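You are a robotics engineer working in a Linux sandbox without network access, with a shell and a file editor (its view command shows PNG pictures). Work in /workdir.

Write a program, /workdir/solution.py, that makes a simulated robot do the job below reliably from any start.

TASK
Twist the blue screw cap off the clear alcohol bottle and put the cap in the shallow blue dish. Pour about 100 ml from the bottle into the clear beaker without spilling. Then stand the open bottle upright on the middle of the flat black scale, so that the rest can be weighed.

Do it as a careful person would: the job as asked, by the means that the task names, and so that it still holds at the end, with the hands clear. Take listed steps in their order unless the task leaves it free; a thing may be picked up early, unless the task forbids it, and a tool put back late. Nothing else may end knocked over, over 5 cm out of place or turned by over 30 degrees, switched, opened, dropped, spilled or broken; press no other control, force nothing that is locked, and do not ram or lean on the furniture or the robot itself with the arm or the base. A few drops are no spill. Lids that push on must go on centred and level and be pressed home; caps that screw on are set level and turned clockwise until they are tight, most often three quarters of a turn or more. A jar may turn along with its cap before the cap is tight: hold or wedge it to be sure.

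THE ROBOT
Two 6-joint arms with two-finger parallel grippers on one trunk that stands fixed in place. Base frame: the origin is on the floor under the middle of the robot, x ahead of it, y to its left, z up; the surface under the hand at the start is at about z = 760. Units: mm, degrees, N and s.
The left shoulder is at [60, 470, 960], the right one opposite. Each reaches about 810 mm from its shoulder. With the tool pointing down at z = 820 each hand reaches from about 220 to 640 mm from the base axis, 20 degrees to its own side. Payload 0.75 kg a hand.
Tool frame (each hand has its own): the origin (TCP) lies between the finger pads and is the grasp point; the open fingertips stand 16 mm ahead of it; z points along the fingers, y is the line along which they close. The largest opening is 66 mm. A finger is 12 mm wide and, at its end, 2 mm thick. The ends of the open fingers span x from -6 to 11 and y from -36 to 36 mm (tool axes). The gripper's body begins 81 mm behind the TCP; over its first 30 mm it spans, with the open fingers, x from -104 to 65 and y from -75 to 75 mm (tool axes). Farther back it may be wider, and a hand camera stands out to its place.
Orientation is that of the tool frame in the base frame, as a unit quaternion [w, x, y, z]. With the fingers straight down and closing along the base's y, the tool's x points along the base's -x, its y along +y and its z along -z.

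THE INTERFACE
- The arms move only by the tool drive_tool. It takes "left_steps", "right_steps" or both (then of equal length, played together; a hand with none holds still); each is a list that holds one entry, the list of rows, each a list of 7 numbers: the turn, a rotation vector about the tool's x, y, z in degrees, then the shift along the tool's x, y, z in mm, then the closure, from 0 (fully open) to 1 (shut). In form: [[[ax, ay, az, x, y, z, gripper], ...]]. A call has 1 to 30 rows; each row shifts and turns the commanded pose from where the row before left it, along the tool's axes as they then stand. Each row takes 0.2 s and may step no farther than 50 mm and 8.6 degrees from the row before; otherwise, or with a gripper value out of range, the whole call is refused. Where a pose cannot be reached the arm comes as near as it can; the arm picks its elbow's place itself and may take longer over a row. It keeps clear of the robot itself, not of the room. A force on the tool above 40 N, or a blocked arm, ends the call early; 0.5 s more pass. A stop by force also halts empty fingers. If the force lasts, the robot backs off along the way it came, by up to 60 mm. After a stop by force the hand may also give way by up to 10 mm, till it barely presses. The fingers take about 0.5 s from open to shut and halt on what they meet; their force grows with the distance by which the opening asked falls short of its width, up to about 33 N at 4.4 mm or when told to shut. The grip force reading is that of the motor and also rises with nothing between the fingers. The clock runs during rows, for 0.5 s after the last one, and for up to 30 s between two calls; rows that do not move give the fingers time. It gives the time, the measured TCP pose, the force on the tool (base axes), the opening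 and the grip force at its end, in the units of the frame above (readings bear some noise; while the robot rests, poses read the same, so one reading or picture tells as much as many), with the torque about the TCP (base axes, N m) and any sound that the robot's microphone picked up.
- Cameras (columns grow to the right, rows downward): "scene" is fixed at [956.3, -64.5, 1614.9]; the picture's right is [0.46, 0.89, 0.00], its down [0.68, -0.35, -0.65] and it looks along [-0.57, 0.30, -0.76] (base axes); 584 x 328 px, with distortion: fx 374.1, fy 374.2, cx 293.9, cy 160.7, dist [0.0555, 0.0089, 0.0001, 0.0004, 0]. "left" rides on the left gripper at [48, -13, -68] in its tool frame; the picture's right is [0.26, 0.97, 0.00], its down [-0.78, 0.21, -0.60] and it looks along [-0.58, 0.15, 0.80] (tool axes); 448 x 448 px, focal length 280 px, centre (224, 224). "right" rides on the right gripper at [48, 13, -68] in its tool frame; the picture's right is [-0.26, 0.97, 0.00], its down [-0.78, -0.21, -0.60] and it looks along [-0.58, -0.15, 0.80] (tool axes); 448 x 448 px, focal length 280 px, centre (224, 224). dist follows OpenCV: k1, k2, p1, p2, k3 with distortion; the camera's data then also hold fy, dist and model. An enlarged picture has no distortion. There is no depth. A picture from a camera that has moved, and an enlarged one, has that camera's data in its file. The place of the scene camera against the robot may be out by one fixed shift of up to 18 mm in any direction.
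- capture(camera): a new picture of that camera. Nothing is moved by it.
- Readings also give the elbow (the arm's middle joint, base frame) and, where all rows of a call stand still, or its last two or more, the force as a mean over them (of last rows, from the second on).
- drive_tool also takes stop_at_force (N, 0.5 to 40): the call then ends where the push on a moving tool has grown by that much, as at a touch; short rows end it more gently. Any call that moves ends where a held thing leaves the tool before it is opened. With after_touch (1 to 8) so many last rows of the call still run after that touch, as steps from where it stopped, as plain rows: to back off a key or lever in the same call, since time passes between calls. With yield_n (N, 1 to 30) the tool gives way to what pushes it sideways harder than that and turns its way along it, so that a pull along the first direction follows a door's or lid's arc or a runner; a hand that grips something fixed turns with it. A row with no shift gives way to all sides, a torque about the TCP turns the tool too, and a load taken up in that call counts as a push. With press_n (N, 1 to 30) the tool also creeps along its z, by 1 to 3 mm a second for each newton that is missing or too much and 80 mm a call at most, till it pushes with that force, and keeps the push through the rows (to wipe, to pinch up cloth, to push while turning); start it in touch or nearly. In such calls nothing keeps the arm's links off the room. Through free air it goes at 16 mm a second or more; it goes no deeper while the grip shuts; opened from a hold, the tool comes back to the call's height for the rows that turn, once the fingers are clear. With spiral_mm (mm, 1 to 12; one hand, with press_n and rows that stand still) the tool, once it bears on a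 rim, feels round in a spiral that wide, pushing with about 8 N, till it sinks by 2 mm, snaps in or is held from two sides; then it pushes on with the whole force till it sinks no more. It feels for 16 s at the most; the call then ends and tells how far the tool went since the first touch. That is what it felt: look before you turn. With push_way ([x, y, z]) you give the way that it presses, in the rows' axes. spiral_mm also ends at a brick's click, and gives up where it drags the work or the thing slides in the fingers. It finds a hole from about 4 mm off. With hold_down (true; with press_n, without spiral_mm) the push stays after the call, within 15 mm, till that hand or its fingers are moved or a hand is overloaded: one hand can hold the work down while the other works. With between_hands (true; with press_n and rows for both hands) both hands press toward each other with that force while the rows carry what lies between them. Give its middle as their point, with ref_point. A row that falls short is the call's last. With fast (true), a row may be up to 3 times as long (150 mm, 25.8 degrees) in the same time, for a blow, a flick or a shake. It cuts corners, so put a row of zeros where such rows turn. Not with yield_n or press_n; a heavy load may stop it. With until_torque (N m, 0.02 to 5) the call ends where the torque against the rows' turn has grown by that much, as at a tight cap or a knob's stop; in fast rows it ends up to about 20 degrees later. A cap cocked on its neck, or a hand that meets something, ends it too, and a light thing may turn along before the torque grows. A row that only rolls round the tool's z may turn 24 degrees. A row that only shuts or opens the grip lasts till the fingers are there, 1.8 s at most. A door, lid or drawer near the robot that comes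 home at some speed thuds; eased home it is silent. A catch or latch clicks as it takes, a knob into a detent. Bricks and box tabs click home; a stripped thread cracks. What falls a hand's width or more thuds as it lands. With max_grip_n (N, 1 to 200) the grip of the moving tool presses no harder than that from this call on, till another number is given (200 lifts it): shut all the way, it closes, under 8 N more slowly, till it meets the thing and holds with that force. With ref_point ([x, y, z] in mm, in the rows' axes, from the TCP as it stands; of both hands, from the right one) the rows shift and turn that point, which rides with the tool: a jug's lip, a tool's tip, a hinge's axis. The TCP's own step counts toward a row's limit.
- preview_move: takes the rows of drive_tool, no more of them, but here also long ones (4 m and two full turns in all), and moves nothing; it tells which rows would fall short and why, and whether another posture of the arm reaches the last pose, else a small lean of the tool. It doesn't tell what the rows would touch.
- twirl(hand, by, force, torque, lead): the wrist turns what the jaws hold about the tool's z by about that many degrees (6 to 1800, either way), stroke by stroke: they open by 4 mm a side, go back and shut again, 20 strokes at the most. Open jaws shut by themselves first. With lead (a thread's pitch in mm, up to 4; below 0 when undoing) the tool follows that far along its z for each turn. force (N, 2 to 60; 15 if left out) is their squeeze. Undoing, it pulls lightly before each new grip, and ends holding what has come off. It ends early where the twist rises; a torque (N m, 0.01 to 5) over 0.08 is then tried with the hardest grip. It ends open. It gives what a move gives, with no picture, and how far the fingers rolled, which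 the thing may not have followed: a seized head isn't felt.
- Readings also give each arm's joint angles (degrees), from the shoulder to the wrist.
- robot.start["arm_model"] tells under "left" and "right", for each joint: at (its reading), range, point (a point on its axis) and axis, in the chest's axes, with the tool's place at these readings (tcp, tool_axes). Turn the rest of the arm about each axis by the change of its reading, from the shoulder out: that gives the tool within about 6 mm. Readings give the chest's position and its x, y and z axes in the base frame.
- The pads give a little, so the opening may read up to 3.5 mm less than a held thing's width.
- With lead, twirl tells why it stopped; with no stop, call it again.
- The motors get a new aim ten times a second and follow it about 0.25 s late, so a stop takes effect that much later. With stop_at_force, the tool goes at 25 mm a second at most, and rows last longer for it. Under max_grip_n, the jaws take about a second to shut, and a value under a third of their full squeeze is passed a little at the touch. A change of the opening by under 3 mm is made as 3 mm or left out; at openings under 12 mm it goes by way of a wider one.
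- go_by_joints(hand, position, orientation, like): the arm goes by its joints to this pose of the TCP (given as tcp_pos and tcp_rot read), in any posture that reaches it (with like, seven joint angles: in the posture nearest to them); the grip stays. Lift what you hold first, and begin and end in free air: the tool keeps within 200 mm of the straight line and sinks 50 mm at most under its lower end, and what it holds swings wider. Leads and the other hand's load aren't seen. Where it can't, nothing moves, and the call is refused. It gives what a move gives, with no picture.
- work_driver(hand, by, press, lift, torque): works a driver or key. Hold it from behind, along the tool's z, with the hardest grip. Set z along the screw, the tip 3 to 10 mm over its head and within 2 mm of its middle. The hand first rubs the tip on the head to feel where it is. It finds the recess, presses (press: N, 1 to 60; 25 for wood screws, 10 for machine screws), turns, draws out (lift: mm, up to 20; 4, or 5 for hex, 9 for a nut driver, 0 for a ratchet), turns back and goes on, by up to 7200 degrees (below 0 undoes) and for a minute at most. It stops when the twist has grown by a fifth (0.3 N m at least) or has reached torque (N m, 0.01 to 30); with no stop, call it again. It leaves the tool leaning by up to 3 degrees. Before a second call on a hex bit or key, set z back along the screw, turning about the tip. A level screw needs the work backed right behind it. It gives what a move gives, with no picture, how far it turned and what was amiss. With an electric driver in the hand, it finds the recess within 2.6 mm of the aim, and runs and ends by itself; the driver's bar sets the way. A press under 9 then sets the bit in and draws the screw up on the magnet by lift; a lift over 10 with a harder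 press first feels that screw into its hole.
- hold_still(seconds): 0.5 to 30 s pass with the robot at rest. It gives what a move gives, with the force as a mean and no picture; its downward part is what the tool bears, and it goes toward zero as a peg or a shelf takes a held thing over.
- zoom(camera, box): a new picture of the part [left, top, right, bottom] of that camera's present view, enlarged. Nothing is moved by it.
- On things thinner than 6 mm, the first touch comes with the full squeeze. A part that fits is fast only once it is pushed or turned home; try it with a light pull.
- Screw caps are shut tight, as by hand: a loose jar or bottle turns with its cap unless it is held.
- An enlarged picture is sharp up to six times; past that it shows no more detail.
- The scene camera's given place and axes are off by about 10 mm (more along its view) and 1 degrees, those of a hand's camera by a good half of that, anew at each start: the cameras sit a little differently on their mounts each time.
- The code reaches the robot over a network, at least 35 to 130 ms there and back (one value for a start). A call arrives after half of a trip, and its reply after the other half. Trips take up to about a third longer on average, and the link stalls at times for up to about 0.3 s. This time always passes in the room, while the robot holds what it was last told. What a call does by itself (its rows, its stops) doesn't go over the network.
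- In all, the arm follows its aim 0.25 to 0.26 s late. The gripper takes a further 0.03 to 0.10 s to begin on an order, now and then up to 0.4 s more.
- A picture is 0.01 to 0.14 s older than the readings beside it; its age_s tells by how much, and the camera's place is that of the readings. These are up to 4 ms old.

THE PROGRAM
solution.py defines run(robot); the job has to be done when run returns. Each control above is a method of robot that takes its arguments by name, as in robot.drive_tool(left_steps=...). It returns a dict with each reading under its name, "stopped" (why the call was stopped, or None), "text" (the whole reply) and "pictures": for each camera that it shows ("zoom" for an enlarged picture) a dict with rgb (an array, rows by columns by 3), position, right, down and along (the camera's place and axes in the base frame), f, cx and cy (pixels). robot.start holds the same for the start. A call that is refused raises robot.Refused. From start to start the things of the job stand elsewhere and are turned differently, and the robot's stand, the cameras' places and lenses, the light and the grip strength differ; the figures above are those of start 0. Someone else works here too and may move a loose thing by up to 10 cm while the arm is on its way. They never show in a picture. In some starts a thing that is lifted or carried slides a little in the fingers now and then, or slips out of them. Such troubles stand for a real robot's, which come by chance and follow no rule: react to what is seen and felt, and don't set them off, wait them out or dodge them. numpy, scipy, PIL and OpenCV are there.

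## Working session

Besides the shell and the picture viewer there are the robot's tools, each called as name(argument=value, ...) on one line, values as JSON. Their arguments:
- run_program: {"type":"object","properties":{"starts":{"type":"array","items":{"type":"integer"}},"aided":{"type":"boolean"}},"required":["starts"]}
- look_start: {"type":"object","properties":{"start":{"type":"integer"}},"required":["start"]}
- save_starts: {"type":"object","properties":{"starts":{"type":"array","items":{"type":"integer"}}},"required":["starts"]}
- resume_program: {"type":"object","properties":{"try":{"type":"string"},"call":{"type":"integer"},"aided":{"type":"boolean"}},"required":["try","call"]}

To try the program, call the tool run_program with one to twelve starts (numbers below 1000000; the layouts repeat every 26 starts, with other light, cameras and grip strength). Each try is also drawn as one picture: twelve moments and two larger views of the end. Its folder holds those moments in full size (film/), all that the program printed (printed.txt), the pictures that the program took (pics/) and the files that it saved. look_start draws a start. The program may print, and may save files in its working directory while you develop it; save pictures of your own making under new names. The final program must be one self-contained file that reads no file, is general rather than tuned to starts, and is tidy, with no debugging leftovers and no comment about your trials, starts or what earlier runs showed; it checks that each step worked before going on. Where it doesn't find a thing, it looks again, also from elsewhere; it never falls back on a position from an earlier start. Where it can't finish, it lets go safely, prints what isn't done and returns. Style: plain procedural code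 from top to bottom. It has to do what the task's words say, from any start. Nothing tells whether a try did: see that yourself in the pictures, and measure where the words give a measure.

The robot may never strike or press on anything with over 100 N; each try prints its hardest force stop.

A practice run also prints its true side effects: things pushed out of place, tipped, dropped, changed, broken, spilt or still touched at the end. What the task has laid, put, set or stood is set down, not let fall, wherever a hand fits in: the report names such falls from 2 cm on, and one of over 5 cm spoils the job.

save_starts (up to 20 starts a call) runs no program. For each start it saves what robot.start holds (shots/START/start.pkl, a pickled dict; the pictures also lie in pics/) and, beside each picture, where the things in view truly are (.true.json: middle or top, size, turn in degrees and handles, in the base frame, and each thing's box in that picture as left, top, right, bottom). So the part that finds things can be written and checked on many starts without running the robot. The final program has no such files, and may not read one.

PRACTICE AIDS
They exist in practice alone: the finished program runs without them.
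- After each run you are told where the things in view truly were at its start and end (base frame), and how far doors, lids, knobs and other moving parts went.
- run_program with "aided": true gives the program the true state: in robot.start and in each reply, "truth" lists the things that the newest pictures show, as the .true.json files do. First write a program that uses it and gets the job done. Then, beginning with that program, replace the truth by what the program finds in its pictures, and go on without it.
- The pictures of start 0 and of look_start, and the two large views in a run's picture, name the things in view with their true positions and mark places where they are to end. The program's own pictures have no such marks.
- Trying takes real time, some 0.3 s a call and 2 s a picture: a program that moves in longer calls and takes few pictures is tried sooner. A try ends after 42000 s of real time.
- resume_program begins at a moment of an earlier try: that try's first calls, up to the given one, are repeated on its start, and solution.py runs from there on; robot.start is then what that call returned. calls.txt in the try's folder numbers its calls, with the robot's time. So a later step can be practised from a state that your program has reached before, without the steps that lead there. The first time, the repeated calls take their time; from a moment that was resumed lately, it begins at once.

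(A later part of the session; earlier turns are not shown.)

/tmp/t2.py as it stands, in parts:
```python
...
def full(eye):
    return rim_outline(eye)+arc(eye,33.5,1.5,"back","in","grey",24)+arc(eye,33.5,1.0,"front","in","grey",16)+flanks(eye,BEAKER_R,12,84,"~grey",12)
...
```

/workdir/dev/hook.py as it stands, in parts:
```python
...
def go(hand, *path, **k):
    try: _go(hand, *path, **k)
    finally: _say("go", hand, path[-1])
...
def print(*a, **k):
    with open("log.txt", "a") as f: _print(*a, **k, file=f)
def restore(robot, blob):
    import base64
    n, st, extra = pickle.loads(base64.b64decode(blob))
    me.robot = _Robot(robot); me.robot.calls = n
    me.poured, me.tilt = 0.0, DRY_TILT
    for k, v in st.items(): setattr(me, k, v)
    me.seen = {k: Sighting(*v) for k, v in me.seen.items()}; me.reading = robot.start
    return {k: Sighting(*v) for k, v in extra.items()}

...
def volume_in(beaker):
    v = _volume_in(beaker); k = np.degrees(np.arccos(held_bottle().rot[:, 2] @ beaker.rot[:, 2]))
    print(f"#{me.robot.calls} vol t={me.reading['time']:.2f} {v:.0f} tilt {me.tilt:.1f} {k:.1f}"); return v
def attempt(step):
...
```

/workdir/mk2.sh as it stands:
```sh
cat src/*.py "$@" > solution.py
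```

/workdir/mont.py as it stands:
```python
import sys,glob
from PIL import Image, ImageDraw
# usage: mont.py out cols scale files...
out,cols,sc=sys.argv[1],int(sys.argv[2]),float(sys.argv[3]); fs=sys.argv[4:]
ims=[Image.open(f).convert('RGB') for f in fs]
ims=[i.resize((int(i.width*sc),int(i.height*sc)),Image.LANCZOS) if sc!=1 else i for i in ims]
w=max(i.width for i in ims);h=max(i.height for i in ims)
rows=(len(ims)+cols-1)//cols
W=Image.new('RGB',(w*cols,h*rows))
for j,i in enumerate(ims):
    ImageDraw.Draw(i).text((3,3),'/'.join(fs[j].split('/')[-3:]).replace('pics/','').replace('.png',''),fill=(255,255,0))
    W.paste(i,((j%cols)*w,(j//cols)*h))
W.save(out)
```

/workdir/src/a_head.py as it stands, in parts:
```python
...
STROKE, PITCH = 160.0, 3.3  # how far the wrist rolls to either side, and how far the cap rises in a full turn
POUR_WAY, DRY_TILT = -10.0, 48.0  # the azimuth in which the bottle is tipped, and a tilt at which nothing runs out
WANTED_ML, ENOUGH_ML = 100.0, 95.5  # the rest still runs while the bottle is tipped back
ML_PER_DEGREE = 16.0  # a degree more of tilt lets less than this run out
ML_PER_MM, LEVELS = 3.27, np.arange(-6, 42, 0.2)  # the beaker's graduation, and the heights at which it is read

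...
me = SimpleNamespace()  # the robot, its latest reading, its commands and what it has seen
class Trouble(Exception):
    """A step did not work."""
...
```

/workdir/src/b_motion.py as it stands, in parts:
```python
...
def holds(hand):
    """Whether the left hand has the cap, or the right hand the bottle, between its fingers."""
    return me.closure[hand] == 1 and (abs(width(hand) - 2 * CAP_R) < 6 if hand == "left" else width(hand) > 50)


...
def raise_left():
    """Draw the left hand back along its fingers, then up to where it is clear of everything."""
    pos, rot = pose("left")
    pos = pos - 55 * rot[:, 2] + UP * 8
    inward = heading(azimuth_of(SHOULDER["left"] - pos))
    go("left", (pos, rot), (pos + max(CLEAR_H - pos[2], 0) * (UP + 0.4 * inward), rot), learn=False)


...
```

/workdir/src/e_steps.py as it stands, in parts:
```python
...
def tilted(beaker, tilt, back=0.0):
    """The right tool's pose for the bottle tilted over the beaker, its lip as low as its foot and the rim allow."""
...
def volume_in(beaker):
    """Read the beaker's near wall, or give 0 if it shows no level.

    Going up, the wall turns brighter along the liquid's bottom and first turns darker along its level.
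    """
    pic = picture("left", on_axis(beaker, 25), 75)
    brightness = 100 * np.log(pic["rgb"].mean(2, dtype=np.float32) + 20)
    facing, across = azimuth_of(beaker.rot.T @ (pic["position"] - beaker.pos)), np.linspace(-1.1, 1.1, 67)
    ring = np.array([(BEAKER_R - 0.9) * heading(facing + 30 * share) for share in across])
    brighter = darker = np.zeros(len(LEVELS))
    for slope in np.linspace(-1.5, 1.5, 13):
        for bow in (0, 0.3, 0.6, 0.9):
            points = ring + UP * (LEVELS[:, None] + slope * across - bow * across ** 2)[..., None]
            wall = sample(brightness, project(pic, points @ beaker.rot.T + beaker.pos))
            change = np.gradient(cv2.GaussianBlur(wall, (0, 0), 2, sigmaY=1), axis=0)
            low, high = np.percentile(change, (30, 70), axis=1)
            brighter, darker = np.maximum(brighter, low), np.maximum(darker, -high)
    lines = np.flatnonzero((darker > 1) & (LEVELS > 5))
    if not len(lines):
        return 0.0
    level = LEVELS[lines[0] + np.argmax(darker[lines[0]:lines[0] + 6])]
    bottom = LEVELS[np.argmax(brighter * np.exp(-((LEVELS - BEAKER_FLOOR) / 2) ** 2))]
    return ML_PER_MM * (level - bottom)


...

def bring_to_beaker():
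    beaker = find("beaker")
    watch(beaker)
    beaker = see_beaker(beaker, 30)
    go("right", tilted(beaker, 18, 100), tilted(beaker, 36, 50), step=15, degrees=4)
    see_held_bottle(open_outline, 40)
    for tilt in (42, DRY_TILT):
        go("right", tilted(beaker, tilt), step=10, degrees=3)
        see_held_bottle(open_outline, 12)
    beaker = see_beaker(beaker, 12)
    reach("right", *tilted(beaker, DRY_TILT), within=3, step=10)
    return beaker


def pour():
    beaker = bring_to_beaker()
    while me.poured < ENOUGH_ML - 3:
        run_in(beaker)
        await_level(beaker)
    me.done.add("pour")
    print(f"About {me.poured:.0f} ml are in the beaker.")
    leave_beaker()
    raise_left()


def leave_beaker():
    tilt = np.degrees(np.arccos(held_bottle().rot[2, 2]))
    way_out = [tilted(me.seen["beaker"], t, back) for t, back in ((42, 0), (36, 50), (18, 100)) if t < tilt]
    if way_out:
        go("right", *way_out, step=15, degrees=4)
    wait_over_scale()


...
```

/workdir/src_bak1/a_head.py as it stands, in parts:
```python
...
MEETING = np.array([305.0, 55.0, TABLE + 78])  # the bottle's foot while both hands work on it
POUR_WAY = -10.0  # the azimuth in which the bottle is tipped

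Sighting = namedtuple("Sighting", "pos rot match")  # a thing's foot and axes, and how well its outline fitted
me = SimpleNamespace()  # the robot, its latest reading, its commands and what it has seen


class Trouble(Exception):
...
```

```bash
cd /workdir; cp -r src src_bak5; python3 - <<'E'
import re
p='src/e_steps.py'; s=open(p).read()
a=s.index("    return ML_PER_MM * (level - bottom)\n"); b=s.index("def bring_to_beaker():")
s=s[:a]+'''    return ML_PER_MM * (level - bottom) if level - bottom > 5 else 0.0


def calm_volume(beaker):
    readings = []
    for _ in range(3):
        me.reading = me.robot.hold_still(seconds=1)
        readings.append(volume_in(beaker))
    return np.median(readings)


def run_in(beaker, volume, brink):
    """Fill up from `volume` in a steady stream, which does not creep down the bottle's neck.

    Single readings of the stirred liquid are unsure. So the pour is reckoned for every tilt at which it may have
    begun, first of all `brink`, and the reckoning that agrees best with the readings counts. Gives the new brink.
    """
    onsets = np.arange(MOST_TILT, DRY_TILT - 1, -0.05)
    amounts, flows = np.full(len(onsets), volume), np.zeros(len(onsets))
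    misfit = 4 * np.minimum((onsets - brink) ** 2, 1)
    tilt, best = brink, np.argmin(misfit)
    go("right", tilted(beaker, tilt), step=15, degrees=4, settle=False)
    while amounts[best] + LEAD * flows[best] < WANTED_ML:
        below_lip = min(amounts[best] + HEAD_ML, WANTED_ML + HEAD_ML / 3)
        tilt += np.clip(onsets[best] + (below_lip - volume) / ML_PER_DEGREE - tilt, 0, 1.2)
        if tilt > MOST_TILT or not holds("right"):
            raise Trouble(f"only about {amounts[best]:.0f} ml came into the beaker")
        began = me.reading["time"]
        go("right", tilted(beaker, tilt), settle=False)
        for _ in range(10):
            flows = OUTFLOW * np.clip(volume + ML_PER_DEGREE * (tilt - onsets) - amounts, 0, 60) ** 1.5
            amounts += flows * (me.reading["time"] - began) / 10
        seen = volume_in(beaker)
        if seen:
            misfit = 0.85 * misfit + np.minimum(((seen - amounts) / 6) ** 2, 6) + 15 * (amounts < 3)
        else:
            misfit += 2 * (amounts > 20)
        best = np.argmin(misfit)
    go("right", tilted(beaker, tilt - 15), tilted(beaker, DRY_TILT), degrees=7.5)
    return onsets[best] + (WANTED_ML - volume) / ML_PER_DEGREE


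'''+s[b:]
a=s.index("def pour():"); b=s.index("    leave_beaker()\n    raise_left()")
s=s[:a]+'''def pour():
    beaker = bring_to_beaker()
    volume, brink = calm_volume(beaker), DRY_TILT
    while volume < ENOUGH_ML:
        brink = run_in(beaker, volume, brink)
        before, volume = volume, calm_volume(beaker)
        if volume < before + 1:
            raise Trouble("the level in the beaker has not risen")
    me.done.add("pour")
    print(f"About {volume:.0f} ml are in the beaker.")
'''+s[b:]
s=s.replace("below_lip = min(","let_out = min(").replace("(below_lip - volume)","(let_out - volume)")
open(p,'w').write(s)
p='src/a_head.py'; s=open(p).read()
a=s.index("POUR_WAY, DRY_TILT"); b=s.index("ML_PER_MM, LEVELS")
s=s[:a]+'''POUR_WAY = -10.0  # the azimuth in which the bottle is tipped
DRY_TILT, MOST_TILT = 48.0, 95.0  # tilts at which nothing, and nearly all, runs out
WANTED_ML, ENOUGH_ML = 100.0, 92.5  # with less than enough, the beaker is topped up
ML_PER_DEGREE, HEAD_ML = 12.0, 25.0  # what a degree of tilt lifts above the lip, and what is kept above it
OUTFLOW, LEAD = 0.11, 1.0  # the flow in ml/s is OUTFLOW * head ** 1.5; the bottle is tipped back LEAD seconds early
'''+s[b:]
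open(p,'w').write(s)
p='src/f_run.py'; s=open(p).read()
s=s.replace("    me.poured, me.tilt = 0.0, DRY_TILT\n",""); open(p,'w').write(s)
p='dev/hook.py'; s=open(p).read()
s=s.replace("    me.poured, me.tilt = 0.0, DRY_TILT\n","")
s=s.replace('''    print(f"#{me.robot.calls} vol t={me.reading['time']:.2f} {v:.0f} tilt {me.tilt:.1f} {k:.1f}"); return v''',
'''    L = inspect.currentframe().f_back.f_locals
    print(f"#{me.robot.calls} vol t={me.reading['time']:.2f} {v:.0f} tilt {L.get('tilt', 48):.1f} {k:.1f} est {L['amounts'][L['best']] if 'best' in L else -1:.0f}"); return v''')
open(p,'w').write(s)
E
cat > pv.sh <<'E'
#!/bin/sh
for d in "$@"; do printf "== %s " ${d#runs/}; grep -E 'About|Done|Not done|^[a-z_]+: ' $d/log.txt | cut -c1-90 | tr '\n' ';'; echo; grep ' vol ' $d/log.txt | awk '$4>0{on=1} on{printf " %s:%s/%s",$6,$4,$9} END{print ""}'; done
E
sh mk2.sh dev/hook.py; python3 -c "import solution"; awk 'length>120' src/*.py
```

```text
(no output)
```

run_program(starts=[220,221,222,223,224,225,226,227])

```text
start 220: the program ran to its end; ended at 336 s after 266 calls; force stops 0; side effects: spilled 9 ml or g; something was spilt; picture: runs/047_start220/film.png
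truly, at the start (base frame, mm): alcohol bottle middle [405.0, 62.0, 854.0], turned 135.0 degrees; spare dish top [596.0, -80.0, 764.0], turned -90.0 degrees; lab beaker middle [576.0, -218.0, 807.0], turned -90.0 degrees; bench scale pan top [419.0, -170.0, 778.0], turned -90.0 degrees; lid middle [405.0, 62.0, 943.0], turned 135.0 degrees; count button middle [253.0, 48.0, 810.0], slid to -0.0 (shut 0.0, open 6.0); zero button middle [253.0, 8.0, 808.0], slid to -0.0 (shut 0.0, open 4.0); test button middle [430.0, 185.0, 828.0], slid to -0.0 (shut 0.0, open 4.0); bench scale tare button middle [315.0, -225.0, 779.0], slid to -0.0 (shut 0.0, open 2.0); bench scale middle [401.0, -170.0, 769.0], turned -90.0 degrees; tester hood middle [536.0, 240.0, 862.0], turned to -0.0 degrees (shut 0.0, open 100.0); lens cleaning brush middle [500.0, -325.0, 776.0], turned 2.0 degrees; grease pump middle [701.0, -180.0, 938.0], slid to -0.0 (shut 0.0, open 13.0)
truly, at the end (base frame, mm): alcohol bottle middle [423.0, -173.0, 872.0], turned 89.0 degrees; spare dish top [590.0, -79.0, 764.0], turned -91.0 degrees; lab beaker middle [576.0, -218.0, 807.0], turned -90.0 degrees; bench scale pan top [419.0, -170.0, 778.0], turned -90.0 degrees; greased lens barrel middle [442.0, -520.0, 872.0], turned -136.0 degrees; greased lens barrel middle [487.0, -510.0, 872.0], turned 155.0 degrees; greased lens barrel middle [452.0, -564.0, 872.0], turned -128.0 degrees; greased lens barrel middle [497.0, -554.0, 872.0], turned -67.0 degrees; top blister tray middle [412.0, -596.0, 862.0], turned -77.0 degrees; greased lens barrel middle [462.0, -608.0, 872.0], turned -8.0 degrees; greased lens barrel middle [507.0, -598.0, 872.0], turned -133.0 degrees; stacked blister tray middle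 [412.0, -596.0, 842.0], turned -77.0 degrees; greased lens barrel middle [472.0, -652.0, 872.0], turned -137.0 degrees; greased lens barrel middle [517.0, -642.0, 872.0], turned 8.0 degrees; stacked blister tray middle [412.0, -596.0, 822.0], turned -77.0 degrees; stacked blister tray middle [412.0, -596.0, 802.0], turned -77.0 degrees
truly, parts that move: count button slides from 0 (shut) to 6 (open) mm: -0 at the start, -0 to -0 on the way, -0 at the end; zero button slides from 0 (shut) to 4 (open) mm: -0 at the start, -0 to -0 on the way, -0 at the end; test button slides from 0 (shut) to 4 (open) mm: -0 at the start, -0 to -0 on the way, -0 at the end; bench scale tare button slides from 0 (shut) to 2 (open) mm: -0 at the start, -0 to -0 on the way, -0 at the end; tester hood turns from 0 (shut) to 100 (open) degrees: -0 at the start, -0 to -0 on the way, -0 at the end; grease pump slides from 0 (shut) to 13 (open) mm: -0 at the start, -0 to -0 on the way, -0 at the end; alcohol pump slides from 0 (shut) to 13 (open) mm: -0 at the start, -0 to -0 on the way, -0 at the end
MISHAP hand_over 55
MISHAP hand_over 71
MISHAP hand_over 82
MISHAP back_off 87

start 221: the program ran to its end; ended at 259 s after 235 calls; force stops 0; side effects: none; picture: runs/047_start221/film.png
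truly, at the start (base frame, mm): alcohol bottle middle [493.0, 85.0, 854.0], turned -166.0 degrees; spare dish top [561.0, -49.0, 764.0], turned -90.0 degrees; lab beaker middle [581.0, -183.0, 807.0], turned -159.0 degrees; bench scale pan top [353.0, -120.0, 778.0], turned -90.0 degrees; lid middle [493.0, 85.0, 943.0], turned -166.0 degrees; count button middle [303.0, 98.0, 810.0], slid to -0.0 (shut 0.0, open 6.0); zero button middle [303.0, 58.0, 808.0], slid to -0.0 (shut 0.0, open 4.0); bench scale tare button middle [249.0, -175.0, 779.0], slid to -0.0 (shut 0.0, open 2.0); test button middle [480.0, 235.0, 828.0], slid to -0.0 (shut 0.0, open 4.0); bench scale middle [335.0, -120.0, 769.0], turned -90.0 degrees; tester power switch middle [480.0, 350.0, 825.0], turned to 0.0 degrees (shut 0.0, open 24.0); tester hood middle [586.0, 290.0, 862.0], turned to -0.0 degrees (shut 0.0, open 100.0); lens cleaning brush middle [550.0, -275.0, 776.0], turned 2.0 degrees; greased lens barrel middle [492.0, -470.0, 872.0], turned -136.0 degrees; spare blue dish middle [561.0, -49.0, 772.0], turned -90.0 degrees; greased lens barrel middle [537.0, -460.0, 872.0], turned 155.0 degrees
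truly, at the end (base frame, mm): alcohol bottle middle [354.0, -118.0, 872.0], turned 162.0 degrees; spare dish top [561.0, -49.0, 764.0], turned -90.0 degrees; lab beaker middle [581.0, -183.0, 807.0], turned -159.0 degrees; greased lens barrel middle [492.0, -470.0, 872.0], turned -136.0 degrees; greased lens barrel middle [502.0, -514.0, 872.0], turned -128.0 degrees; top blister tray middle [462.0, -546.0, 862.0], turned -77.0 degrees; greased lens barrel middle [537.0, -460.0, 872.0], turned 155.0 degrees; greased lens barrel middle [512.0, -558.0, 872.0], turned -8.0 degrees; greased lens barrel middle [547.0, -504.0, 872.0], turned -67.0 degrees; stacked blister tray middle [462.0, -546.0, 842.0], turned -77.0 degrees; greased lens barrel middle [522.0, -602.0, 872.0], turned -137.0 degrees; stacked blister tray middle [462.0, -546.0, 822.0], turned -77.0 degrees; stacked blister tray middle [462.0, -546.0, 802.0], turned -77.0 degrees; tester power switch middle [480.0, 350.0, 825.0], turned to 0.0 degrees (shut 0.0, open 24.0); stacked blister tray middle [462.0, -546.0, 782.0], turned -77.0 degrees; tester hood middle [586.0, 290.0, 862.0], turned to -0.0 degrees (shut 0.0, open 100.0)
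truly, parts that move: count button slides from 0 (shut) to 6 (open) mm: -0 at the start, -0 to -0 on the way, -0 at the end; zero button slides from 0 (shut) to 4 (open) mm: -0 at the start, -0 to -0 on the way, -0 at the end; bench scale tare button slides from 0 (shut) to 2 (open) mm: -0 at the start, -0 to -0 on the way, -0 at the end; test button slides from 0 (shut) to 4 (open) mm: -0 at the start, -0 to -0 on the way, -0 at the end; tester power switch turns from 0 (shut) to 24 (open) degrees: 0 at the start, 0 to 0 on the way, 0 at the end; tester hood turns from 0 (shut) to 100 (open) degrees: -0 at the start, -0 to -0 on the way, -0 at the end; alcohol pump slides from 0 (shut) to 13 (open) mm: -0 at the start, -0 to -0 on the way, -0 at the end; grease pump slides from 0 (shut) to 13 (open) mm: -0 at the start, -0 to -0 on the way, -0 at the end

start 222: the program ran to its end; ended at 252 s after 218 calls; force stops 0; side effects: none; picture: runs/047_start222/film.png
truly, at the start (base frame, mm): alcohol bottle middle [322.0, 240.0, 854.0], turned -8.0 degrees; spare dish top [520.0, 103.0, 764.0], turned -90.0 degrees; lab beaker middle [527.0, -71.0, 807.0], turned 5.0 degrees; bench scale pan top [343.0, 13.0, 778.0], turned -90.0 degrees; lid middle [322.0, 240.0, 943.0], turned -8.0 degrees; bench scale tare button middle [239.0, -42.0, 779.0], slid to -0.0 (shut 0.0, open 2.0); bench scale middle [325.0, 13.0, 769.0], turned -90.0 degrees; test button middle [430.0, 335.0, 828.0], slid to -0.0 (shut 0.0, open 4.0); count button middle [253.0, 198.0, 810.0], slid to -0.0 (shut 0.0, open 6.0); tester hood middle [536.0, 390.0, 862.0], turned to -0.0 degrees (shut 0.0, open 100.0); tester power switch middle [430.0, 450.0, 825.0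], turned to 0.0 degrees (shut 0.0, open 24.0); spare blue dish middle [520.0, 103.0, 772.0], turned -90.0 degrees; lens cleaning brush middle [500.0, -175.0, 776.0], turned 2.0 degrees; grease pump middle [701.0, -30.0, 938.0], slid to -0.0 (shut 0.0, open 13.0); greased lens barrel middle [442.0, -370.0, 872.0], turned -136.0 degrees; greased lens barrel middle [487.0, -360.0, 872.0], turned 154.0 degrees
truly, at the end (base frame, mm): alcohol bottle middle [345.0, 12.0, 872.0], turned -29.0 degrees; spare dish top [520.0, 103.0, 764.0], turned -90.0 degrees; lab beaker middle [527.0, -71.0, 807.0], turned 5.0 degrees; greased lens barrel middle [462.0, -458.0, 872.0], turned -8.0 degrees; greased lens barrel middle [452.0, -414.0, 872.0], turned -128.0 degrees; top blister tray middle [412.0, -447.0, 862.0], turned -77.0 degrees; greased lens barrel middle [472.0, -502.0, 872.0], turned -137.0 degrees; greased lens barrel middle [442.0, -370.0, 872.0], turned -136.0 degrees; greased lens barrel middle [507.0, -448.0, 872.0], turned -133.0 degrees; greased lens barrel middle [497.0, -404.0, 872.0], turned -67.0 degrees; greased lens barrel middle [517.0, -492.0, 872.0], turned 8.0 degrees; stacked blister tray middle [412.0, -447.0, 842.0], turned -77.0 degrees; greased lens barrel middle [487.0, -360.0, 872.0], turned 154.0 degrees; tester power switch middle [430.0, 450.0, 825.0], turned to 0.0 degrees (shut 0.0, open 24.0); tester hood middle [536.0, 390.0, 862.0], turned to -0.0 degrees (shut 0.0, open 100.0); stacked blister tray middle [412.0, -447.0, 822.0], turned -77.0 degrees
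truly, parts that move: bench scale tare button slides from 0 (shut) to 2 (open) mm: -0 at the start, -0 to -0 on the way, -0 at the end; test button slides from 0 (shut) to 4 (open) mm: -0 at the start, -0 to -0 on the way, -0 at the end; count button slides from 0 (shut) to 6 (open) mm: -0 at the start, -0 to -0 on the way, -0 at the end; tester hood turns from 0 (shut) to 100 (open) degrees: -0 at the start, -0 to -0 on the way, -0 at the end; tester power switch turns from 0 (shut) to 24 (open) degrees: 0 at the start, 0 to 0 on the way, 0 at the end; grease pump slides from 0 (shut) to 13 (open) mm: -0 at the start, -0 to -0 on the way, -0 at the end; zero button slides from 0 (shut) to 4 (open) mm: -0 at the start, -0 to -0 on the way, -0 at the end; alcohol pump slides from 0 (shut) to 13 (open) mm: -0 at the start, -0 to -0 on the way, -0 at the end

start 223: the program ran to its end; ended at 253 s after 226 calls; force stops 0; side effects: none; picture: runs/047_start223/film.png
truly, at the start (base frame, mm): alcohol bottle middle [318.0, 120.0, 854.0], turned 16.0 degrees; spare dish top [543.0, 20.0, 764.0], turned -90.0 degrees; lab beaker middle [532.0, -133.0, 807.0], turned -61.0 degrees; bench scale pan top [366.0, -70.0, 778.0], turned -90.0 degrees; lid middle [318.0, 120.0, 943.0], turned 16.0 degrees; test button middle [430.0, 285.0, 828.0], slid to -0.0 (shut 0.0, open 4.0); tester hood middle [536.0, 340.0, 862.0], turned to -0.0 degrees (shut 0.0, open 100.0); bench scale tare button middle [262.0, -125.0, 779.0], slid to -0.0 (shut 0.0, open 2.0); count button middle [253.0, 148.0, 810.0], slid to -0.0 (shut 0.0, open 6.0); tester power switch middle [430.0, 400.0, 825.0], turned to 0.0 degrees (shut 0.0, open 24.0); bench scale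 middle [348.0, -70.0, 769.0], turned -90.0 degrees; zero button middle [253.0, 108.0, 808.0], slid to -0.0 (shut 0.0, open 4.0); lens cleaning brush middle [500.0, -225.0, 776.0], turned 2.0 degrees; alcohol pump middle [704.0, 80.0, 918.0], slid to -0.0 (shut 0.0, open 13.0); spare blue dish middle [543.0, 20.0, 772.0], turned -90.0 degrees; greased lens barrel middle [442.0, -420.0, 872.0], turned -136.0 degrees
truly, at the end (base frame, mm): alcohol bottle middle [369.0, -67.0, 872.0], turned 0.0 degrees; spare dish top [543.0, 20.0, 764.0], turned -90.0 degrees; lab beaker middle [532.0, -133.0, 807.0], turned -61.0 degrees; greased lens barrel middle [452.0, -464.0, 872.0], turned -128.0 degrees; greased lens barrel middle [442.0, -420.0, 872.0], turned -136.0 degrees; greased lens barrel middle [462.0, -508.0, 872.0], turned -8.0 degrees; top blister tray middle [412.0, -497.0, 862.0], turned -77.0 degrees; greased lens barrel middle [497.0, -454.0, 872.0], turned -67.0 degrees; greased lens barrel middle [487.0, -410.0, 872.0], turned 154.0 degrees; greased lens barrel middle [472.0, -552.0, 872.0], turned -137.0 degrees; greased lens barrel middle [507.0, -498.0, 872.0], turned -133.0 degrees; stacked blister tray middle [412.0, -497.0, 842.0], turned -77.0 degrees; greased lens barrel middle [517.0, -542.0, 872.0], turned 8.0 degrees; stacked blister tray middle [412.0, -497.0, 822.0], turned -77.0 degrees; tester power switch middle [430.0, 400.0, 825.0], turned to 0.0 degrees (shut 0.0, open 24.0); stacked blister tray middle [412.0, -497.0, 802.0], turned -77.0 degrees
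truly, parts that move: test button slides from 0 (shut) to 4 (open) mm: -0 at the start, -0 to -0 on the way, -0 at the end; tester hood turns from 0 (shut) to 100 (open) degrees: -0 at the start, -0 to -0 on the way, -0 at the end; bench scale tare button slides from 0 (shut) to 2 (open) mm: -0 at the start, -0 to -0 on the way, -0 at the end; count button slides from 0 (shut) to 6 (open) mm: -0 at the start, -0 to -0 on the way, -0 at the end; tester power switch turns from 0 (shut) to 24 (open) degrees: 0 at the start, 0 to 0 on the way, 0 at the end; zero button slides from 0 (shut) to 4 (open) mm: -0 at the start, -0 to -0 on the way, -0 at the end; alcohol pump slides from 0 (shut) to 13 (open) mm: -0 at the start, -0 to -0 on the way, -0 at the end; grease pump slides from 0 (shut) to 13 (open) mm: -0 at the start, -0 to -0 on the way, -0 at the end

start 224: the program ran to its end; ended at 245 s after 224 calls; force stops 0; side effects: none; picture: runs/047_start224/film.png
truly, at the start (base frame, mm): alcohol bottle middle [352.0, 199.0, 854.0], turned -14.0 degrees; spare dish top [572.0, 20.0, 764.0], turned -90.0 degrees; lab beaker middle [552.0, -118.0, 807.0], turned -90.0 degrees; bench scale pan top [395.0, -70.0, 778.0], turned -90.0 degrees; lid middle [352.0, 199.0, 943.0], turned -14.0 degrees; test button middle [430.0, 285.0, 828.0], slid to -0.0 (shut 0.0, open 4.0); count button middle [253.0, 148.0, 810.0], slid to -0.0 (shut 0.0, open 6.0); bench scale tare button middle [291.0, -125.0, 779.0], slid to -0.0 (shut 0.0, open 2.0); tester hood middle [536.0, 340.0, 862.0], turned to -0.0 degrees (shut 0.0, open 100.0); tester power switch middle [430.0, 400.0, 825.0], turned to 0.0 degrees (shut 0.0, open 24.0); bench scale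 middle [377.0, -70.0, 769.0], turned -90.0 degrees; lens cleaning brush middle [500.0, -225.0, 776.0], turned 2.0 degrees; alcohol pump middle [704.0, 80.0, 918.0], slid to -0.0 (shut 0.0, open 13.0); spare blue dish middle [572.0, 20.0, 772.0], turned -90.0 degrees; grease pump middle [701.0, -80.0, 938.0], slid to -0.0 (shut 0.0, open 13.0); greased lens barrel middle [442.0, -420.0, 872.0], turned -136.0 degrees
truly, at the end (base frame, mm): alcohol bottle middle [398.0, -70.0, 872.0], turned -49.0 degrees; spare dish top [572.0, 20.0, 764.0], turned -90.0 degrees; lab beaker middle [552.0, -118.0, 807.0], turned -90.0 degrees; bench scale pan top [395.0, -70.0, 778.0], turned -90.0 degrees; greased lens barrel middle [452.0, -464.0, 872.0], turned -128.0 degrees; greased lens barrel middle [442.0, -420.0, 872.0], turned -136.0 degrees; greased lens barrel middle [462.0, -508.0, 872.0], turned -8.0 degrees; top blister tray middle [412.0, -497.0, 862.0], turned -77.0 degrees; greased lens barrel middle [497.0, -454.0, 872.0], turned -67.0 degrees; greased lens barrel middle [487.0, -410.0, 872.0], turned 154.0 degrees; greased lens barrel middle [507.0, -498.0, 872.0], turned -133.0 degrees; greased lens barrel middle [472.0, -552.0, 872.0], turned -137.0 degrees; stacked blister tray middle [412.0, -497.0, 842.0], turned -77.0 degrees; greased lens barrel middle [517.0, -542.0, 872.0], turned 8.0 degrees; stacked blister tray middle [412.0, -497.0, 822.0], turned -77.0 degrees; tester hood middle [536.0, 340.0, 862.0], turned to -0.0 degrees (shut 0.0, open 100.0)
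truly, parts that move: test button slides from 0 (shut) to 4 (open) mm: -0 at the start, -0 to -0 on the way, -0 at the end; count button slides from 0 (shut) to 6 (open) mm: -0 at the start, -0 to -0 on the way, -0 at the end; bench scale tare button slides from 0 (shut) to 2 (open) mm: -0 at the start, -0 to -0 on the way, -0 at the end; tester hood turns from 0 (shut) to 100 (open) degrees: -0 at the start, -0 to -0 on the way, -0 at the end; tester power switch turns from 0 (shut) to 24 (open) degrees: 0 at the start, 0 to 0 on the way, 0 at the end; alcohol pump slides from 0 (shut) to 13 (open) mm: -0 at the start, -0 to -0 on the way, -0 at the end; grease pump slides from 0 (shut) to 13 (open) mm: -0 at the start, -0 to -0 on the way, -0 at the end; zero button slides from 0 (shut) to 4 (open) mm: -0 at the start, -0 to -0 on the way, -0 at the end

start 225: the program ran to its end; ended at 271 s after 219 calls; force stops 0; side effects: none; picture: runs/047_start225/film.png
truly, at the start (base frame, mm): alcohol bottle middle [335.0, 106.0, 854.0], turned 125.0 degrees; spare dish top [514.0, 113.0, 764.0], turned 135.0 degrees; lab beaker middle [529.0, -118.0, 807.0], turned -90.0 degrees; bench scale pan top [372.0, -70.0, 778.0], turned -90.0 degrees; lid middle [335.0, 106.0, 943.0], turned 125.0 degrees; count button middle [253.0, 148.0, 810.0], slid to -0.0 (shut 0.0, open 6.0); zero button middle [253.0, 108.0, 808.0], slid to -0.0 (shut 0.0, open 4.0); bench scale tare button middle [268.0, -125.0, 779.0], slid to -0.0 (shut 0.0, open 2.0); bench scale middle [354.0, -70.0, 769.0], turned -90.0 degrees; test button middle [430.0, 285.0, 828.0], slid to -0.0 (shut 0.0, open 4.0); tester hood middle [536.0, 340.0, 862.0], turned to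 -0.0 degrees (shut 0.0, open 100.0); tester power switch middle [430.0, 400.0, 825.0], turned to 0.0 degrees (shut 0.0, open 24.0); spare blue dish middle [514.0, 113.0, 772.0], turned 135.0 degrees; lens cleaning brush middle [500.0, -225.0, 776.0], turned 2.0 degrees; grease pump middle [701.0, -80.0, 938.0], slid to -0.0 (shut 0.0, open 13.0); greased lens barrel middle [442.0, -420.0, 872.0], turned -136.0 degrees
truly, at the end (base frame, mm): alcohol bottle middle [375.0, -70.0, 872.0], turned 106.0 degrees; spare dish top [514.0, 113.0, 764.0], turned 135.0 degrees; lab beaker middle [529.0, -118.0, 807.0], turned -90.0 degrees; greased lens barrel middle [442.0, -420.0, 872.0], turned -136.0 degrees; top blister tray middle [412.0, -497.0, 862.0], turned -77.0 degrees; stacked blister tray middle [412.0, -497.0, 842.0], turned -77.0 degrees; stacked blister tray middle [412.0, -497.0, 822.0], turned -77.0 degrees; tester power switch middle [430.0, 400.0, 825.0], turned to 0.0 degrees (shut 0.0, open 24.0); tester hood middle [536.0, 340.0, 862.0], turned to -0.0 degrees (shut 0.0, open 100.0); stacked blister tray middle [412.0, -497.0, 802.0], turned -77.0 degrees; stacked blister tray middle [412.0, -497.0, 782.0], turned -77.0 degrees; test button middle [430.0, 285.0, 828.0], slid to -0.0 (shut 0.0, open 4.0); lens cleaning brush middle [500.0, -225.0, 776.0], turned 2.0 degrees
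truly, parts that move: count button slides from 0 (shut) to 6 (open) mm: -0 at the start, -0 to -0 on the way, -0 at the end; zero button slides from 0 (shut) to 4 (open) mm: -0 at the start, -0 to -0 on the way, -0 at the end; bench scale tare button slides from 0 (shut) to 2 (open) mm: -0 at the start, -0 to -0 on the way, -0 at the end; test button slides from 0 (shut) to 4 (open) mm: -0 at the start, -0 to -0 on the way, -0 at the end; tester hood turns from 0 (shut) to 100 (open) degrees: -0 at the start, -0 to -0 on the way, -0 at the end; tester power switch turns from 0 (shut) to 24 (open) degrees: 0 at the start, 0 to 0 on the way, 0 at the end; grease pump slides from 0 (shut) to 13 (open) mm: -0 at the start, -0 to -0 on the way, -0 at the end; alcohol pump slides from 0 (shut) to 13 (open) mm: -0 at the start, -0 to -0 on the way, -0 at the end
MISHAP pour 170

start 226: the program ran to its end; ended at 261 s after 228 calls; force stops 0; side effects: none; picture: runs/047_start226/film.png
truly, at the start (base frame, mm): alcohol bottle middle [366.0, 131.0, 854.0], turned -38.0 degrees; spare dish top [575.0, 88.0, 764.0], turned 95.0 degrees; lab beaker middle [568.0, -54.0, 807.0], turned -1.0 degrees; bench scale pan top [363.0, -20.0, 778.0], turned -90.0 degrees; lid middle [366.0, 131.0, 943.0], turned -38.0 degrees; bench scale tare button middle [259.0, -75.0, 779.0], slid to -0.0 (shut 0.0, open 2.0); bench scale middle [345.0, -20.0, 769.0], turned -90.0 degrees; zero button middle [303.0, 158.0, 808.0], slid to -0.0 (shut 0.0, open 4.0); count button middle [303.0, 198.0, 810.0], slid to -0.0 (shut 0.0, open 6.0); test button middle [480.0, 335.0, 828.0], slid to -0.0 (shut 0.0, open 4.0); lens cleaning brush middle [550.0, -175.0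, 776.0], turned 2.0 degrees; greased lens barrel middle [492.0, -370.0, 872.0], turned -136.0 degrees; spare blue dish middle [575.0, 88.0, 772.0], turned 95.0 degrees; tester power switch middle [480.0, 450.0, 825.0], turned to 0.0 degrees (shut 0.0, open 24.0); tester hood middle [586.0, 390.0, 862.0], turned to -0.0 degrees (shut 0.0, open 100.0); greased lens barrel middle [537.0, -360.0, 872.0], turned 154.0 degrees
truly, at the end (base frame, mm): alcohol bottle middle [363.0, -19.0, 872.0], turned -55.0 degrees; spare dish top [575.0, 88.0, 764.0], turned 95.0 degrees; lab beaker middle [568.0, -54.0, 807.0], turned -1.0 degrees; top blister tray middle [462.0, -447.0, 862.0], turned -77.0 degrees; greased lens barrel middle [512.0, -458.0, 872.0], turned -8.0 degrees; greased lens barrel middle [502.0, -414.0, 872.0], turned -128.0 degrees; greased lens barrel middle [522.0, -502.0, 872.0], turned -137.0 degrees; greased lens barrel middle [492.0, -370.0, 872.0], turned -136.0 degrees; stacked blister tray middle [462.0, -447.0, 842.0], turned -77.0 degrees; greased lens barrel middle [557.0, -448.0, 872.0], turned -133.0 degrees; greased lens barrel middle [547.0, -404.0, 872.0], turned -67.0 degrees; tester power switch middle [480.0, 450.0, 825.0], turned to 0.0 degrees (shut 0.0, open 24.0); greased lens barrel middle [537.0, -360.0, 872.0], turned 154.0 degrees; stacked blister tray middle [462.0, -447.0, 822.0], turned -77.0 degrees; tester hood middle [586.0, 390.0, 862.0], turned to -0.0 degrees (shut 0.0, open 100.0); test button middle [480.0, 335.0, 828.0], slid to -0.0 (shut 0.0, open 4.0)
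truly, parts that move: bench scale tare button slides from 0 (shut) to 2 (open) mm: -0 at the start, -0 to -0 on the way, -0 at the end; zero button slides from 0 (shut) to 4 (open) mm: -0 at the start, -0 to -0 on the way, -0 at the end; count button slides from 0 (shut) to 6 (open) mm: -0 at the start, -0 to -0 on the way, -0 at the end; test button slides from 0 (shut) to 4 (open) mm: -0 at the start, -0 to -0 on the way, -0 at the end; tester power switch turns from 0 (shut) to 24 (open) degrees: 0 at the start, 0 to 0 on the way, 0 at the end; tester hood turns from 0 (shut) to 100 (open) degrees: -0 at the start, -0 to -0 on the way, -0 at the end; alcohol pump slides from 0 (shut) to 13 (open) mm: -0 at the start, -0 to -0 on the way, -0 at the end; grease pump slides from 0 (shut) to 13 (open) mm: -0 at the start, -0 to -0 on the way, -0 at the end

start 227: the program ran to its end; ended at 251 s after 221 calls; force stops 0; side effects: none; picture: runs/047_start227/film.png
truly, at the start (base frame, mm): alcohol bottle middle [402.0, 31.0, 854.0], turned 41.0 degrees; spare dish top [616.0, -80.0, 764.0], turned -90.0 degrees; lab beaker middle [596.0, -218.0, 807.0], turned -90.0 degrees; bench scale pan top [439.0, -170.0, 778.0], turned -90.0 degrees; lid middle [402.0, 31.0, 943.0], turned 41.0 degrees; bench scale tare button middle [335.0, -225.0, 779.0], slid to -0.0 (shut 0.0, open 2.0); zero button middle [253.0, 8.0, 808.0], slid to -0.0 (shut 0.0, open 4.0); count button middle [253.0, 48.0, 810.0], slid to -0.0 (shut 0.0, open 6.0); bench scale middle [421.0, -170.0, 769.0], turned -90.0 degrees; test button middle [430.0, 185.0, 828.0], slid to -0.0 (shut 0.0, open 4.0); lens cleaning brush middle [500.0, -325.0, 776.0], turned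 2.0 degrees; tester power switch middle [430.0, 300.0, 825.0], turned to 0.0 degrees (shut 0.0, open 24.0); tester hood middle [536.0, 240.0, 862.0], turned to -0.0 degrees (shut 0.0, open 100.0); grease pump middle [701.0, -180.0, 938.0], slid to -0.0 (shut 0.0, open 13.0); spare blue dish middle [616.0, -80.0, 772.0], turned -90.0 degrees; greased lens barrel middle [442.0, -520.0, 872.0], turned -136.0 degrees
truly, at the end (base frame, mm): alcohol bottle middle [442.0, -170.0, 872.0], turned 12.0 degrees; lab beaker middle [596.0, -218.0, 807.0], turned -90.0 degrees; greased lens barrel middle [442.0, -520.0, 872.0], turned -136.0 degrees; greased lens barrel middle [487.0, -510.0, 872.0], turned 154.0 degrees; greased lens barrel middle [452.0, -564.0, 872.0], turned -128.0 degrees; greased lens barrel middle [497.0, -554.0, 872.0], turned -67.0 degrees; top blister tray middle [412.0, -597.0, 862.0], turned -77.0 degrees; greased lens barrel middle [462.0, -608.0, 872.0], turned -8.0 degrees; greased lens barrel middle [507.0, -598.0, 872.0], turned -133.0 degrees; stacked blister tray middle [412.0, -597.0, 842.0], turned -77.0 degrees; greased lens barrel middle [472.0, -652.0, 872.0], turned -137.0 degrees; greased lens barrel middle [517.0, -642.0, 872.0], turned 8.0 degrees; stacked blister tray middle [412.0, -597.0, 822.0], turned -77.0 degrees; stacked blister tray middle [412.0, -597.0, 802.0], turned -77.0 degrees; stacked blister tray middle [412.0, -597.0, 782.0], turned -77.0 degrees; sample lens barrel middle [585.0, -400.0, 790.0], turned -90.0 degrees
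truly, parts that move: bench scale tare button slides from 0 (shut) to 2 (open) mm: -0 at the start, -0 to -0 on the way, -0 at the end; zero button slides from 0 (shut) to 4 (open) mm: -0 at the start, -0 to -0 on the way, -0 at the end; count button slides from 0 (shut) to 6 (open) mm: -0 at the start, -0 to -0 on the way, -0 at the end; test button slides from 0 (shut) to 4 (open) mm: -0 at the start, -0 to -0 on the way, -0 at the end; tester power switch turns from 0 (shut) to 24 (open) degrees: 0 at the start, 0 to 0 on the way, 0 at the end; tester hood turns from 0 (shut) to 100 (open) degrees: -0 at the start, -0 to -0 on the way, -0 at the end; grease pump slides from 0 (shut) to 13 (open) mm: -0 at the start, -0 to -0 on the way, -0 at the end; alcohol pump slides from 0 (shut) to 13 (open) mm: -0 at the start, -0 to -0 on the way, -0 at the end
```

```bash
cd /workdir; ./pv.sh runs/047_start*; python3 mont.py /tmp/disp.png 8 0.35 runs/047_start*/display.jpg; sed -n '/STEP hand_over/,/STEP unscrew/p' runs/047_start220/log.txt | cut -c1-170
```

```text
== 047_start220 hand_over: the right hand does not see the bottle;hand_over: the right arm did not get through (out of reach);hand_over: the right hand does not see the bottle;back_off: the right arm did not get through (out of reach);About 97 ml are in the beaker.;Done.;
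 71.2:35/0 72.0:37/43 72.9:39/52 73.7:0/57 74.6:0/68 75.5:57/79 76.4:66/89 77.3:0/81 78.2:73/92 79.1:84/93 79.4:101/97 48.0:97/-1 48.0:97/-1 48.0:97/-1
== 047_start221 About 109 ml are in the beaker.;Done.;
 67.2:123/0 68.4:45/12 69.0:0/55 69.8:0/64 70.5:0/74 71.3:20/83 72.1:65/93 72.9:43/76 73.8:27/85 74.4:29/93 48.0:41/-1 48.0:36/-1 48.0:41/-1 74.9:39/44 76.1:44/52 77.0:52/59 77.8:58/66 78.7:62/68 79.5:78/75 80.3:92/86 80.7:98/96 48.0:109/-1 48.0:108/-1 48.0:109/-1
== 047_start222 About 108 ml are in the beaker.;Done.;
 72.2:29/0 72.8:26/40 73.7:32/41 74.4:44/47 75.3:42/56 76.1:52/60 77.0:55/67 77.7:67/73 78.6:77/82 79.4:91/90 79.6:103/97 48.0:108/-1 48.0:108/-1 48.0:108/-1
== 047_start223 About 94 ml are in the beaker.;Done.;
 68.5:68/0 68.9:0/78 70.1:0/16 70.9:126/25 71.7:0/34 72.4:30/44 73.2:41/54 74.1:0/48 74.8:47/57 75.6:49/64 76.4:56/68 77.2:0/74 78.0:72/83 78.7:84/89 79.0:91/96 48.0:93/-1 48.0:94/-1 48.0:94/-1
== 047_start224 About 100 ml are in the beaker.;Done.;
 68.4:131/0 69.6:0/12 70.5:0/21 71.3:0/30 72.0:18/39 72.8:0/48 73.6:34/58 74.4:0/38 75.2:43/48 76.0:50/57 76.8:61/65 77.6:67/73 78.4:77/81 79.1:86/89 79.5:99/95 48.0:100/-1 48.0:100/-1 48.0:100/-1
== 047_start225 pour: the level in the beaker has not risen;About 93 ml are in the beaker.;Done.;
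 66.0:108/0 67.2:107/13 48.0:0/-1 48.0:0/-1 48.0:0/-1 48.0:19/-1 48.0:93/-1 48.0:93/-1
== 047_start226 About 99 ml are in the beaker.;Done.;
 69.7:29/0 70.3:24/39 71.1:24/39 71.9:32/37 72.8:0/44 73.5:0/54 74.3:48/63 75.1:51/67 75.9:60/71 76.8:75/80 77.5:80/90 78.3:92/94 48.0:99/-1 48.0:99/-1 48.0:99/-1
== 047_start227 About 103 ml are in the beaker.;Done.;
 67.1:74/0 67.5:0/83 68.7:0/15 69.6:20/25 70.4:23/34 71.1:20/43 71.9:27/53 72.8:37/43 73.5:41/50 74.3:53/56 75.2:59/65 75.9:78/73 76.8:79/83 77.5:93/92 77.6:101/97 48.0:103/-1 48.0:103/-1 48.0:103/-1
STEP hand_over
STATE 049_hand_over 49
#50 go carry_to_meeting t=50 l [404  61 966] miss=[ 0  0 -8] 0.7 F=[ -6   7 -12] w=31.8 
#51 go carry_to_meeting t=51 l [406  59 976] miss=[ 1 -1  2] 0.4 F=[  8 -10  -3] w=31.8 
#52 go carry_to_meeting t=55 l [ 306   95 1031] miss=[1 0 7] 1.1 F=[ 2 -2 -5] w=31.8 
#53 jump grip_body t=57 r [ 231  -80 1013] miss=[ 1 -1  0] 0.5 F=[2 1 8] w=66.1 
#54 go grip_body t=59 r [255 -19 986] miss=[-2  0 -2] 0.4 F=[ 0  1 -3] w=66.1 
#55 see 19 grip_body bottle m=0.38 pos=[309  79 835] d=[  3.5 -15.2 -13. ] lean=[-4.3  0.8]
hand_over: the right hand does not see the bottle
MISHAP
STEP back_off
STATE 055_back_off 55
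#56 go back_off t=61 l [ 306   95 1031] miss=[0 0 0] 0.1 F=[ -1   3 -10] w=31.8 
#57 go back_off t=62 r [255 -19 986] miss=[0 0 0] 0.2 F=[ 0  1 -2] w=66.1 
#58 grip0 withdraw_right t=63 r [256 -19 987] miss=[0 0 0] 0.0 F=[ 0  2 -1] w=66.1 
#59 go withdraw_right t=66 r [ 263    0 1033] miss=[0 0 3] 0.5 F=[ 1  2 -2] w=66.1 
#60 go withdraw_right t=68 r [ 227  -81 1163] miss=[-3 -3  5] 0.4 F=[-1 -1 -1] w=66.1 
#61 jump park t=70 r [ 404 -468 1124] miss=[ 4  2 -6] 1.4 F=[12  1  4] w=66.1 
#62 jump back_off t=71 l [ 306   94 1032] miss=[  0   0 -18] 2.6 F=[ 3 -3 -5] w=31.8 
STEP hand_over
STATE 062_hand_over 62
#63 go carry_to_meeting t=73 l [ 304   96 1026] miss=[-1  1  2] 0.2 F=[ -6  11 -13] w=31.8 
#64 jump grip_body t=75 r [ 230  -79 1008] miss=[ 1 -1  0] 0.3 F=[2 0 9] w=66.1 
#65 go grip_body t=77 r [230 -80 902] miss=[-25 -63 -82] 30.6 F=[ 0 -4 -2] w=66.1 
#66 go grip_body t=81 r [192 -28 942] miss=[-64 -11 -42] 22.2 F=[0 2 0] w=66.1 
#67 go grip_body t=84 r [218 -10 972] miss=[-37   7 -11] 11.8 F=[3 7 2] w=66.1 
#68 see 20 grip_body bottle m=0.52 pos=[308 104 851] d=[4.  7.7 7.5] lean=[-3.8 -1.2]
#69 go grip_body t=87 r [ 229   53 1000] miss=[-43  11  -6] 13.4 F=[ 0 -1  2] w=66.1 
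#70 go grip_body t=88 r [ 252   50 1007] miss=[-21   8   0] 6.5 F=[ 1 -2  0] w=66.1 
   TEXT ['right hand out of reach, approached as far as the arm can: row 5 (row 5: joint 4, 6 at its end (1 is at the shoulder); short by 6.0 mm and 3.0 degrees)']
#71 go grip_body t=90 r [ 255   47 1004] miss=[-17   6  -3] 6.2 F=[0 1 0] w=66.1 
hand_over: the right arm did not get through (out of reach)
MISHAP
STEP back_off
STATE 071_back_off 71
#72 go back_off t=92 l [ 305   94 1031] miss=[ 1 -1  3] 0.4 F=[  0   0 -15] w=31.8 
#73 go back_off t=93 r [ 247   50 1005] miss=[-8  3  1] 2.9 F=[-1  0 -2] w=66.1 
#74 grip0 withdraw_right t=94 r [ 247   50 1005] miss=[0 0 0] 0.0 F=[-1 -1 -1] w=66.1 
#75 go withdraw_right t=96 r [ 244   58 1054] miss=[-6  2  1] 1.6 F=[ 2  3 -4] w=66.1 
#76 go withdraw_right t=99 r [ 216  -60 1156] miss=[-4 -1  5] 0.7 F=[ 2  2 -3] w=66.1 
#77 jump park t=102 r [ 403 -468 1124] miss=[ 3  2 -6] 1.2 F=[12  1  4] w=66.1 
#78 jump back_off t=103 l [ 306   94 1034] miss=[  1   0 -12] 1.6 F=[ 5 -9  3] w=31.8 
STEP hand_over
STATE 078_hand_over 78
#79 go carry_to_meeting t=104 l [ 304   94 1024] miss=[-1  0  1] 0.2 F=[-1  0 -8] w=31.8 
#80 jump grip_body t=107 r [ 230  -81 1006] miss=[ 1 -1 -1] 0.7 F=[1 0 8] w=66.1 
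#81 go grip_body t=108 r [253 -18 981] miss=[-2  1  0] 0.6 F=[-1 -4  1] w=66.1 
#82 see 21 grip_body bottle m=0.34 pos=[329 110 816] d=[ 24.5  15.9 -25.5] lean=[2.1 7.2]
hand_over: the right hand does not see the bottle
MISHAP
STEP back_off
STATE 082_back_off 82
#83 go back_off t=111 l [ 304   94 1025] miss=[0 0 0] 0.0 F=[ 2 -4 -4] w=31.8 
#84 go back_off t=112 r [251 -18 980] miss=[-2  0 -1] 0.8 F=[-4 -6  0] w=66.1 
#85 grip0 withdraw_right t=113 r [251 -17 980] miss=[0 0 0] 0.0 F=[-4 -8  0] w=66.1 
#86 go withdraw_right t=115 r [ 258    2 1011] miss=[ -1   2 -13] 1.4 F=[ 3  5 -7] w=66.1 
   TEXT ["right hand out of reach, approached as far as the arm can: row 4 (row 4: the arm can't take that pose from this posture; short by 9.0 mm and 0.0 degrees)"]
#87 go withdraw_right t=117 r [ 232  -66 1049] miss=[   3   13 -103] 1.3 F=[ 6 13 -2] w=66.1 
back_off: the right arm did not get through (out of reach)
MISHAP
STEP back_off
STATE 087_back_off 87
#88 go back_off t=118 l [ 305   93 1029] miss=[ 1 -1  4] 0.5 F=[  2   0 -14] w=31.8 
#89 go back_off t=120 r [ 232  -67 1050] miss=[ 0 -1  2] 0.2 F=[ 5  7 -3] w=66.1 
#90 grip0 withdraw_right t=120 r [ 232  -67 1051] miss=[0 0 0] 0.0 F=[ 4  8 -2] w=66.1 
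#91 jump park t=122 r [ 404 -468 1123] miss=[ 4  2 -7] 1.0 F=[12  2  5] w=66.1 
#92 jump back_off t=123 l [ 305   93 1030] miss=[  0  -1 -13] 1.9 F=[  6 -10   3] w=31.8 
STEP hand_over
STATE 092_hand_over 92
#93 go carry_to_meeting t=125 l [ 305   96 1023] miss=[ 0  1 -1] 0.2 F=[ 1  2 -6] w=31.8 
#94 jump grip_body t=127 r [ 231  -80 1005] miss=[ 1 -1  0] 0.4 F=[3 1 7] w=66.1 
#95 go grip_body t=129 r [254 -16 980] miss=[-2  1  0] 0.7 F=[-4 -4  0] w=66.1 
#96 see 22 grip_body bottle m=0.56 pos=[310  88 825] d=[  5.1  -7.6 -15.2] lean=[-2.5  1.9]
#97 go grip_body t=131 r [275  36 984] miss=[-3  1 -1] 1.5 F=[-2 -6  5] w=66.1 
#98 go grip_body t=133 r [277  35 984] miss=[-1  1 -1] 0.8 F=[-1 -4  4] w=66.1 
#99 see 23 grip_body bottle m=0.63 pos=[312  89 827] d=[1.5 0.5 1.9] lean=[-2.2  2.3]
#100 go grip_body t=135 r [301  80 983] miss=[ 1 -1  0] 0.9 F=[-2 -5  1] w=66.1 
#101 see 24 grip_body bottle m=0.68 pos=[314  90 829] d=[2.3 1.  2. ] lean=[-2.4  2.4]
#102 go grip_body t=137 r [311 106 979] miss=[-1  1 -1] 0.4 F=[-1 -3  2] w=66.1 
#103 see 25 grip_body bottle m=0.56 pos=[314  90 830] d=[ 0.2 -0.   1.7] lean=[-2.3  2.5]
#104 go grip_body t=139 r [313 104 978] miss=[ 1 -1  0] 0.5 F=[-2 -8  4] w=66.1 
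#105 go grip_body t=140 r [313 105 976] miss=[ 0  0 -1] 0.2 F=[ 0 -3  3] w=66.1 
#106 go grip_body t=142 r [312 105 976] miss=[ 0  0 -1] 0.3 F=[-2 -7  4] w=66.1 
#107 go grip_body t=144 r [316 103 941] miss=[3 0 2] 0.6 F=[ 0 -2  3] w=66.1 
#108 go grip_body t=146 r [315 102 938] miss=[ 1 -2 -1] 0.5 F=[-3 -6  4] w=66.1 
#109 grip1 grip_body t=147 r [315 102 938] miss=[0 0 0] 0.0 F=[ -4 -10   4] w=60.9 
#110 go grip_body t=148 r [315 102 938] miss=[0 0 0] 0.0 F=[ 0 -4 -2] w=60.9 
#111 grip0 hand_over t=149 l [ 306   95 1024] miss=[0 0 0] 0.0 F=[-2  5 -7] w=65.8 
#112 go raise_left t=151 l [ 300  103 1087] miss=[ 0 -1  0] 0.2 F=[ 5 -7  5] w=65.8 
STEP unscrew
```

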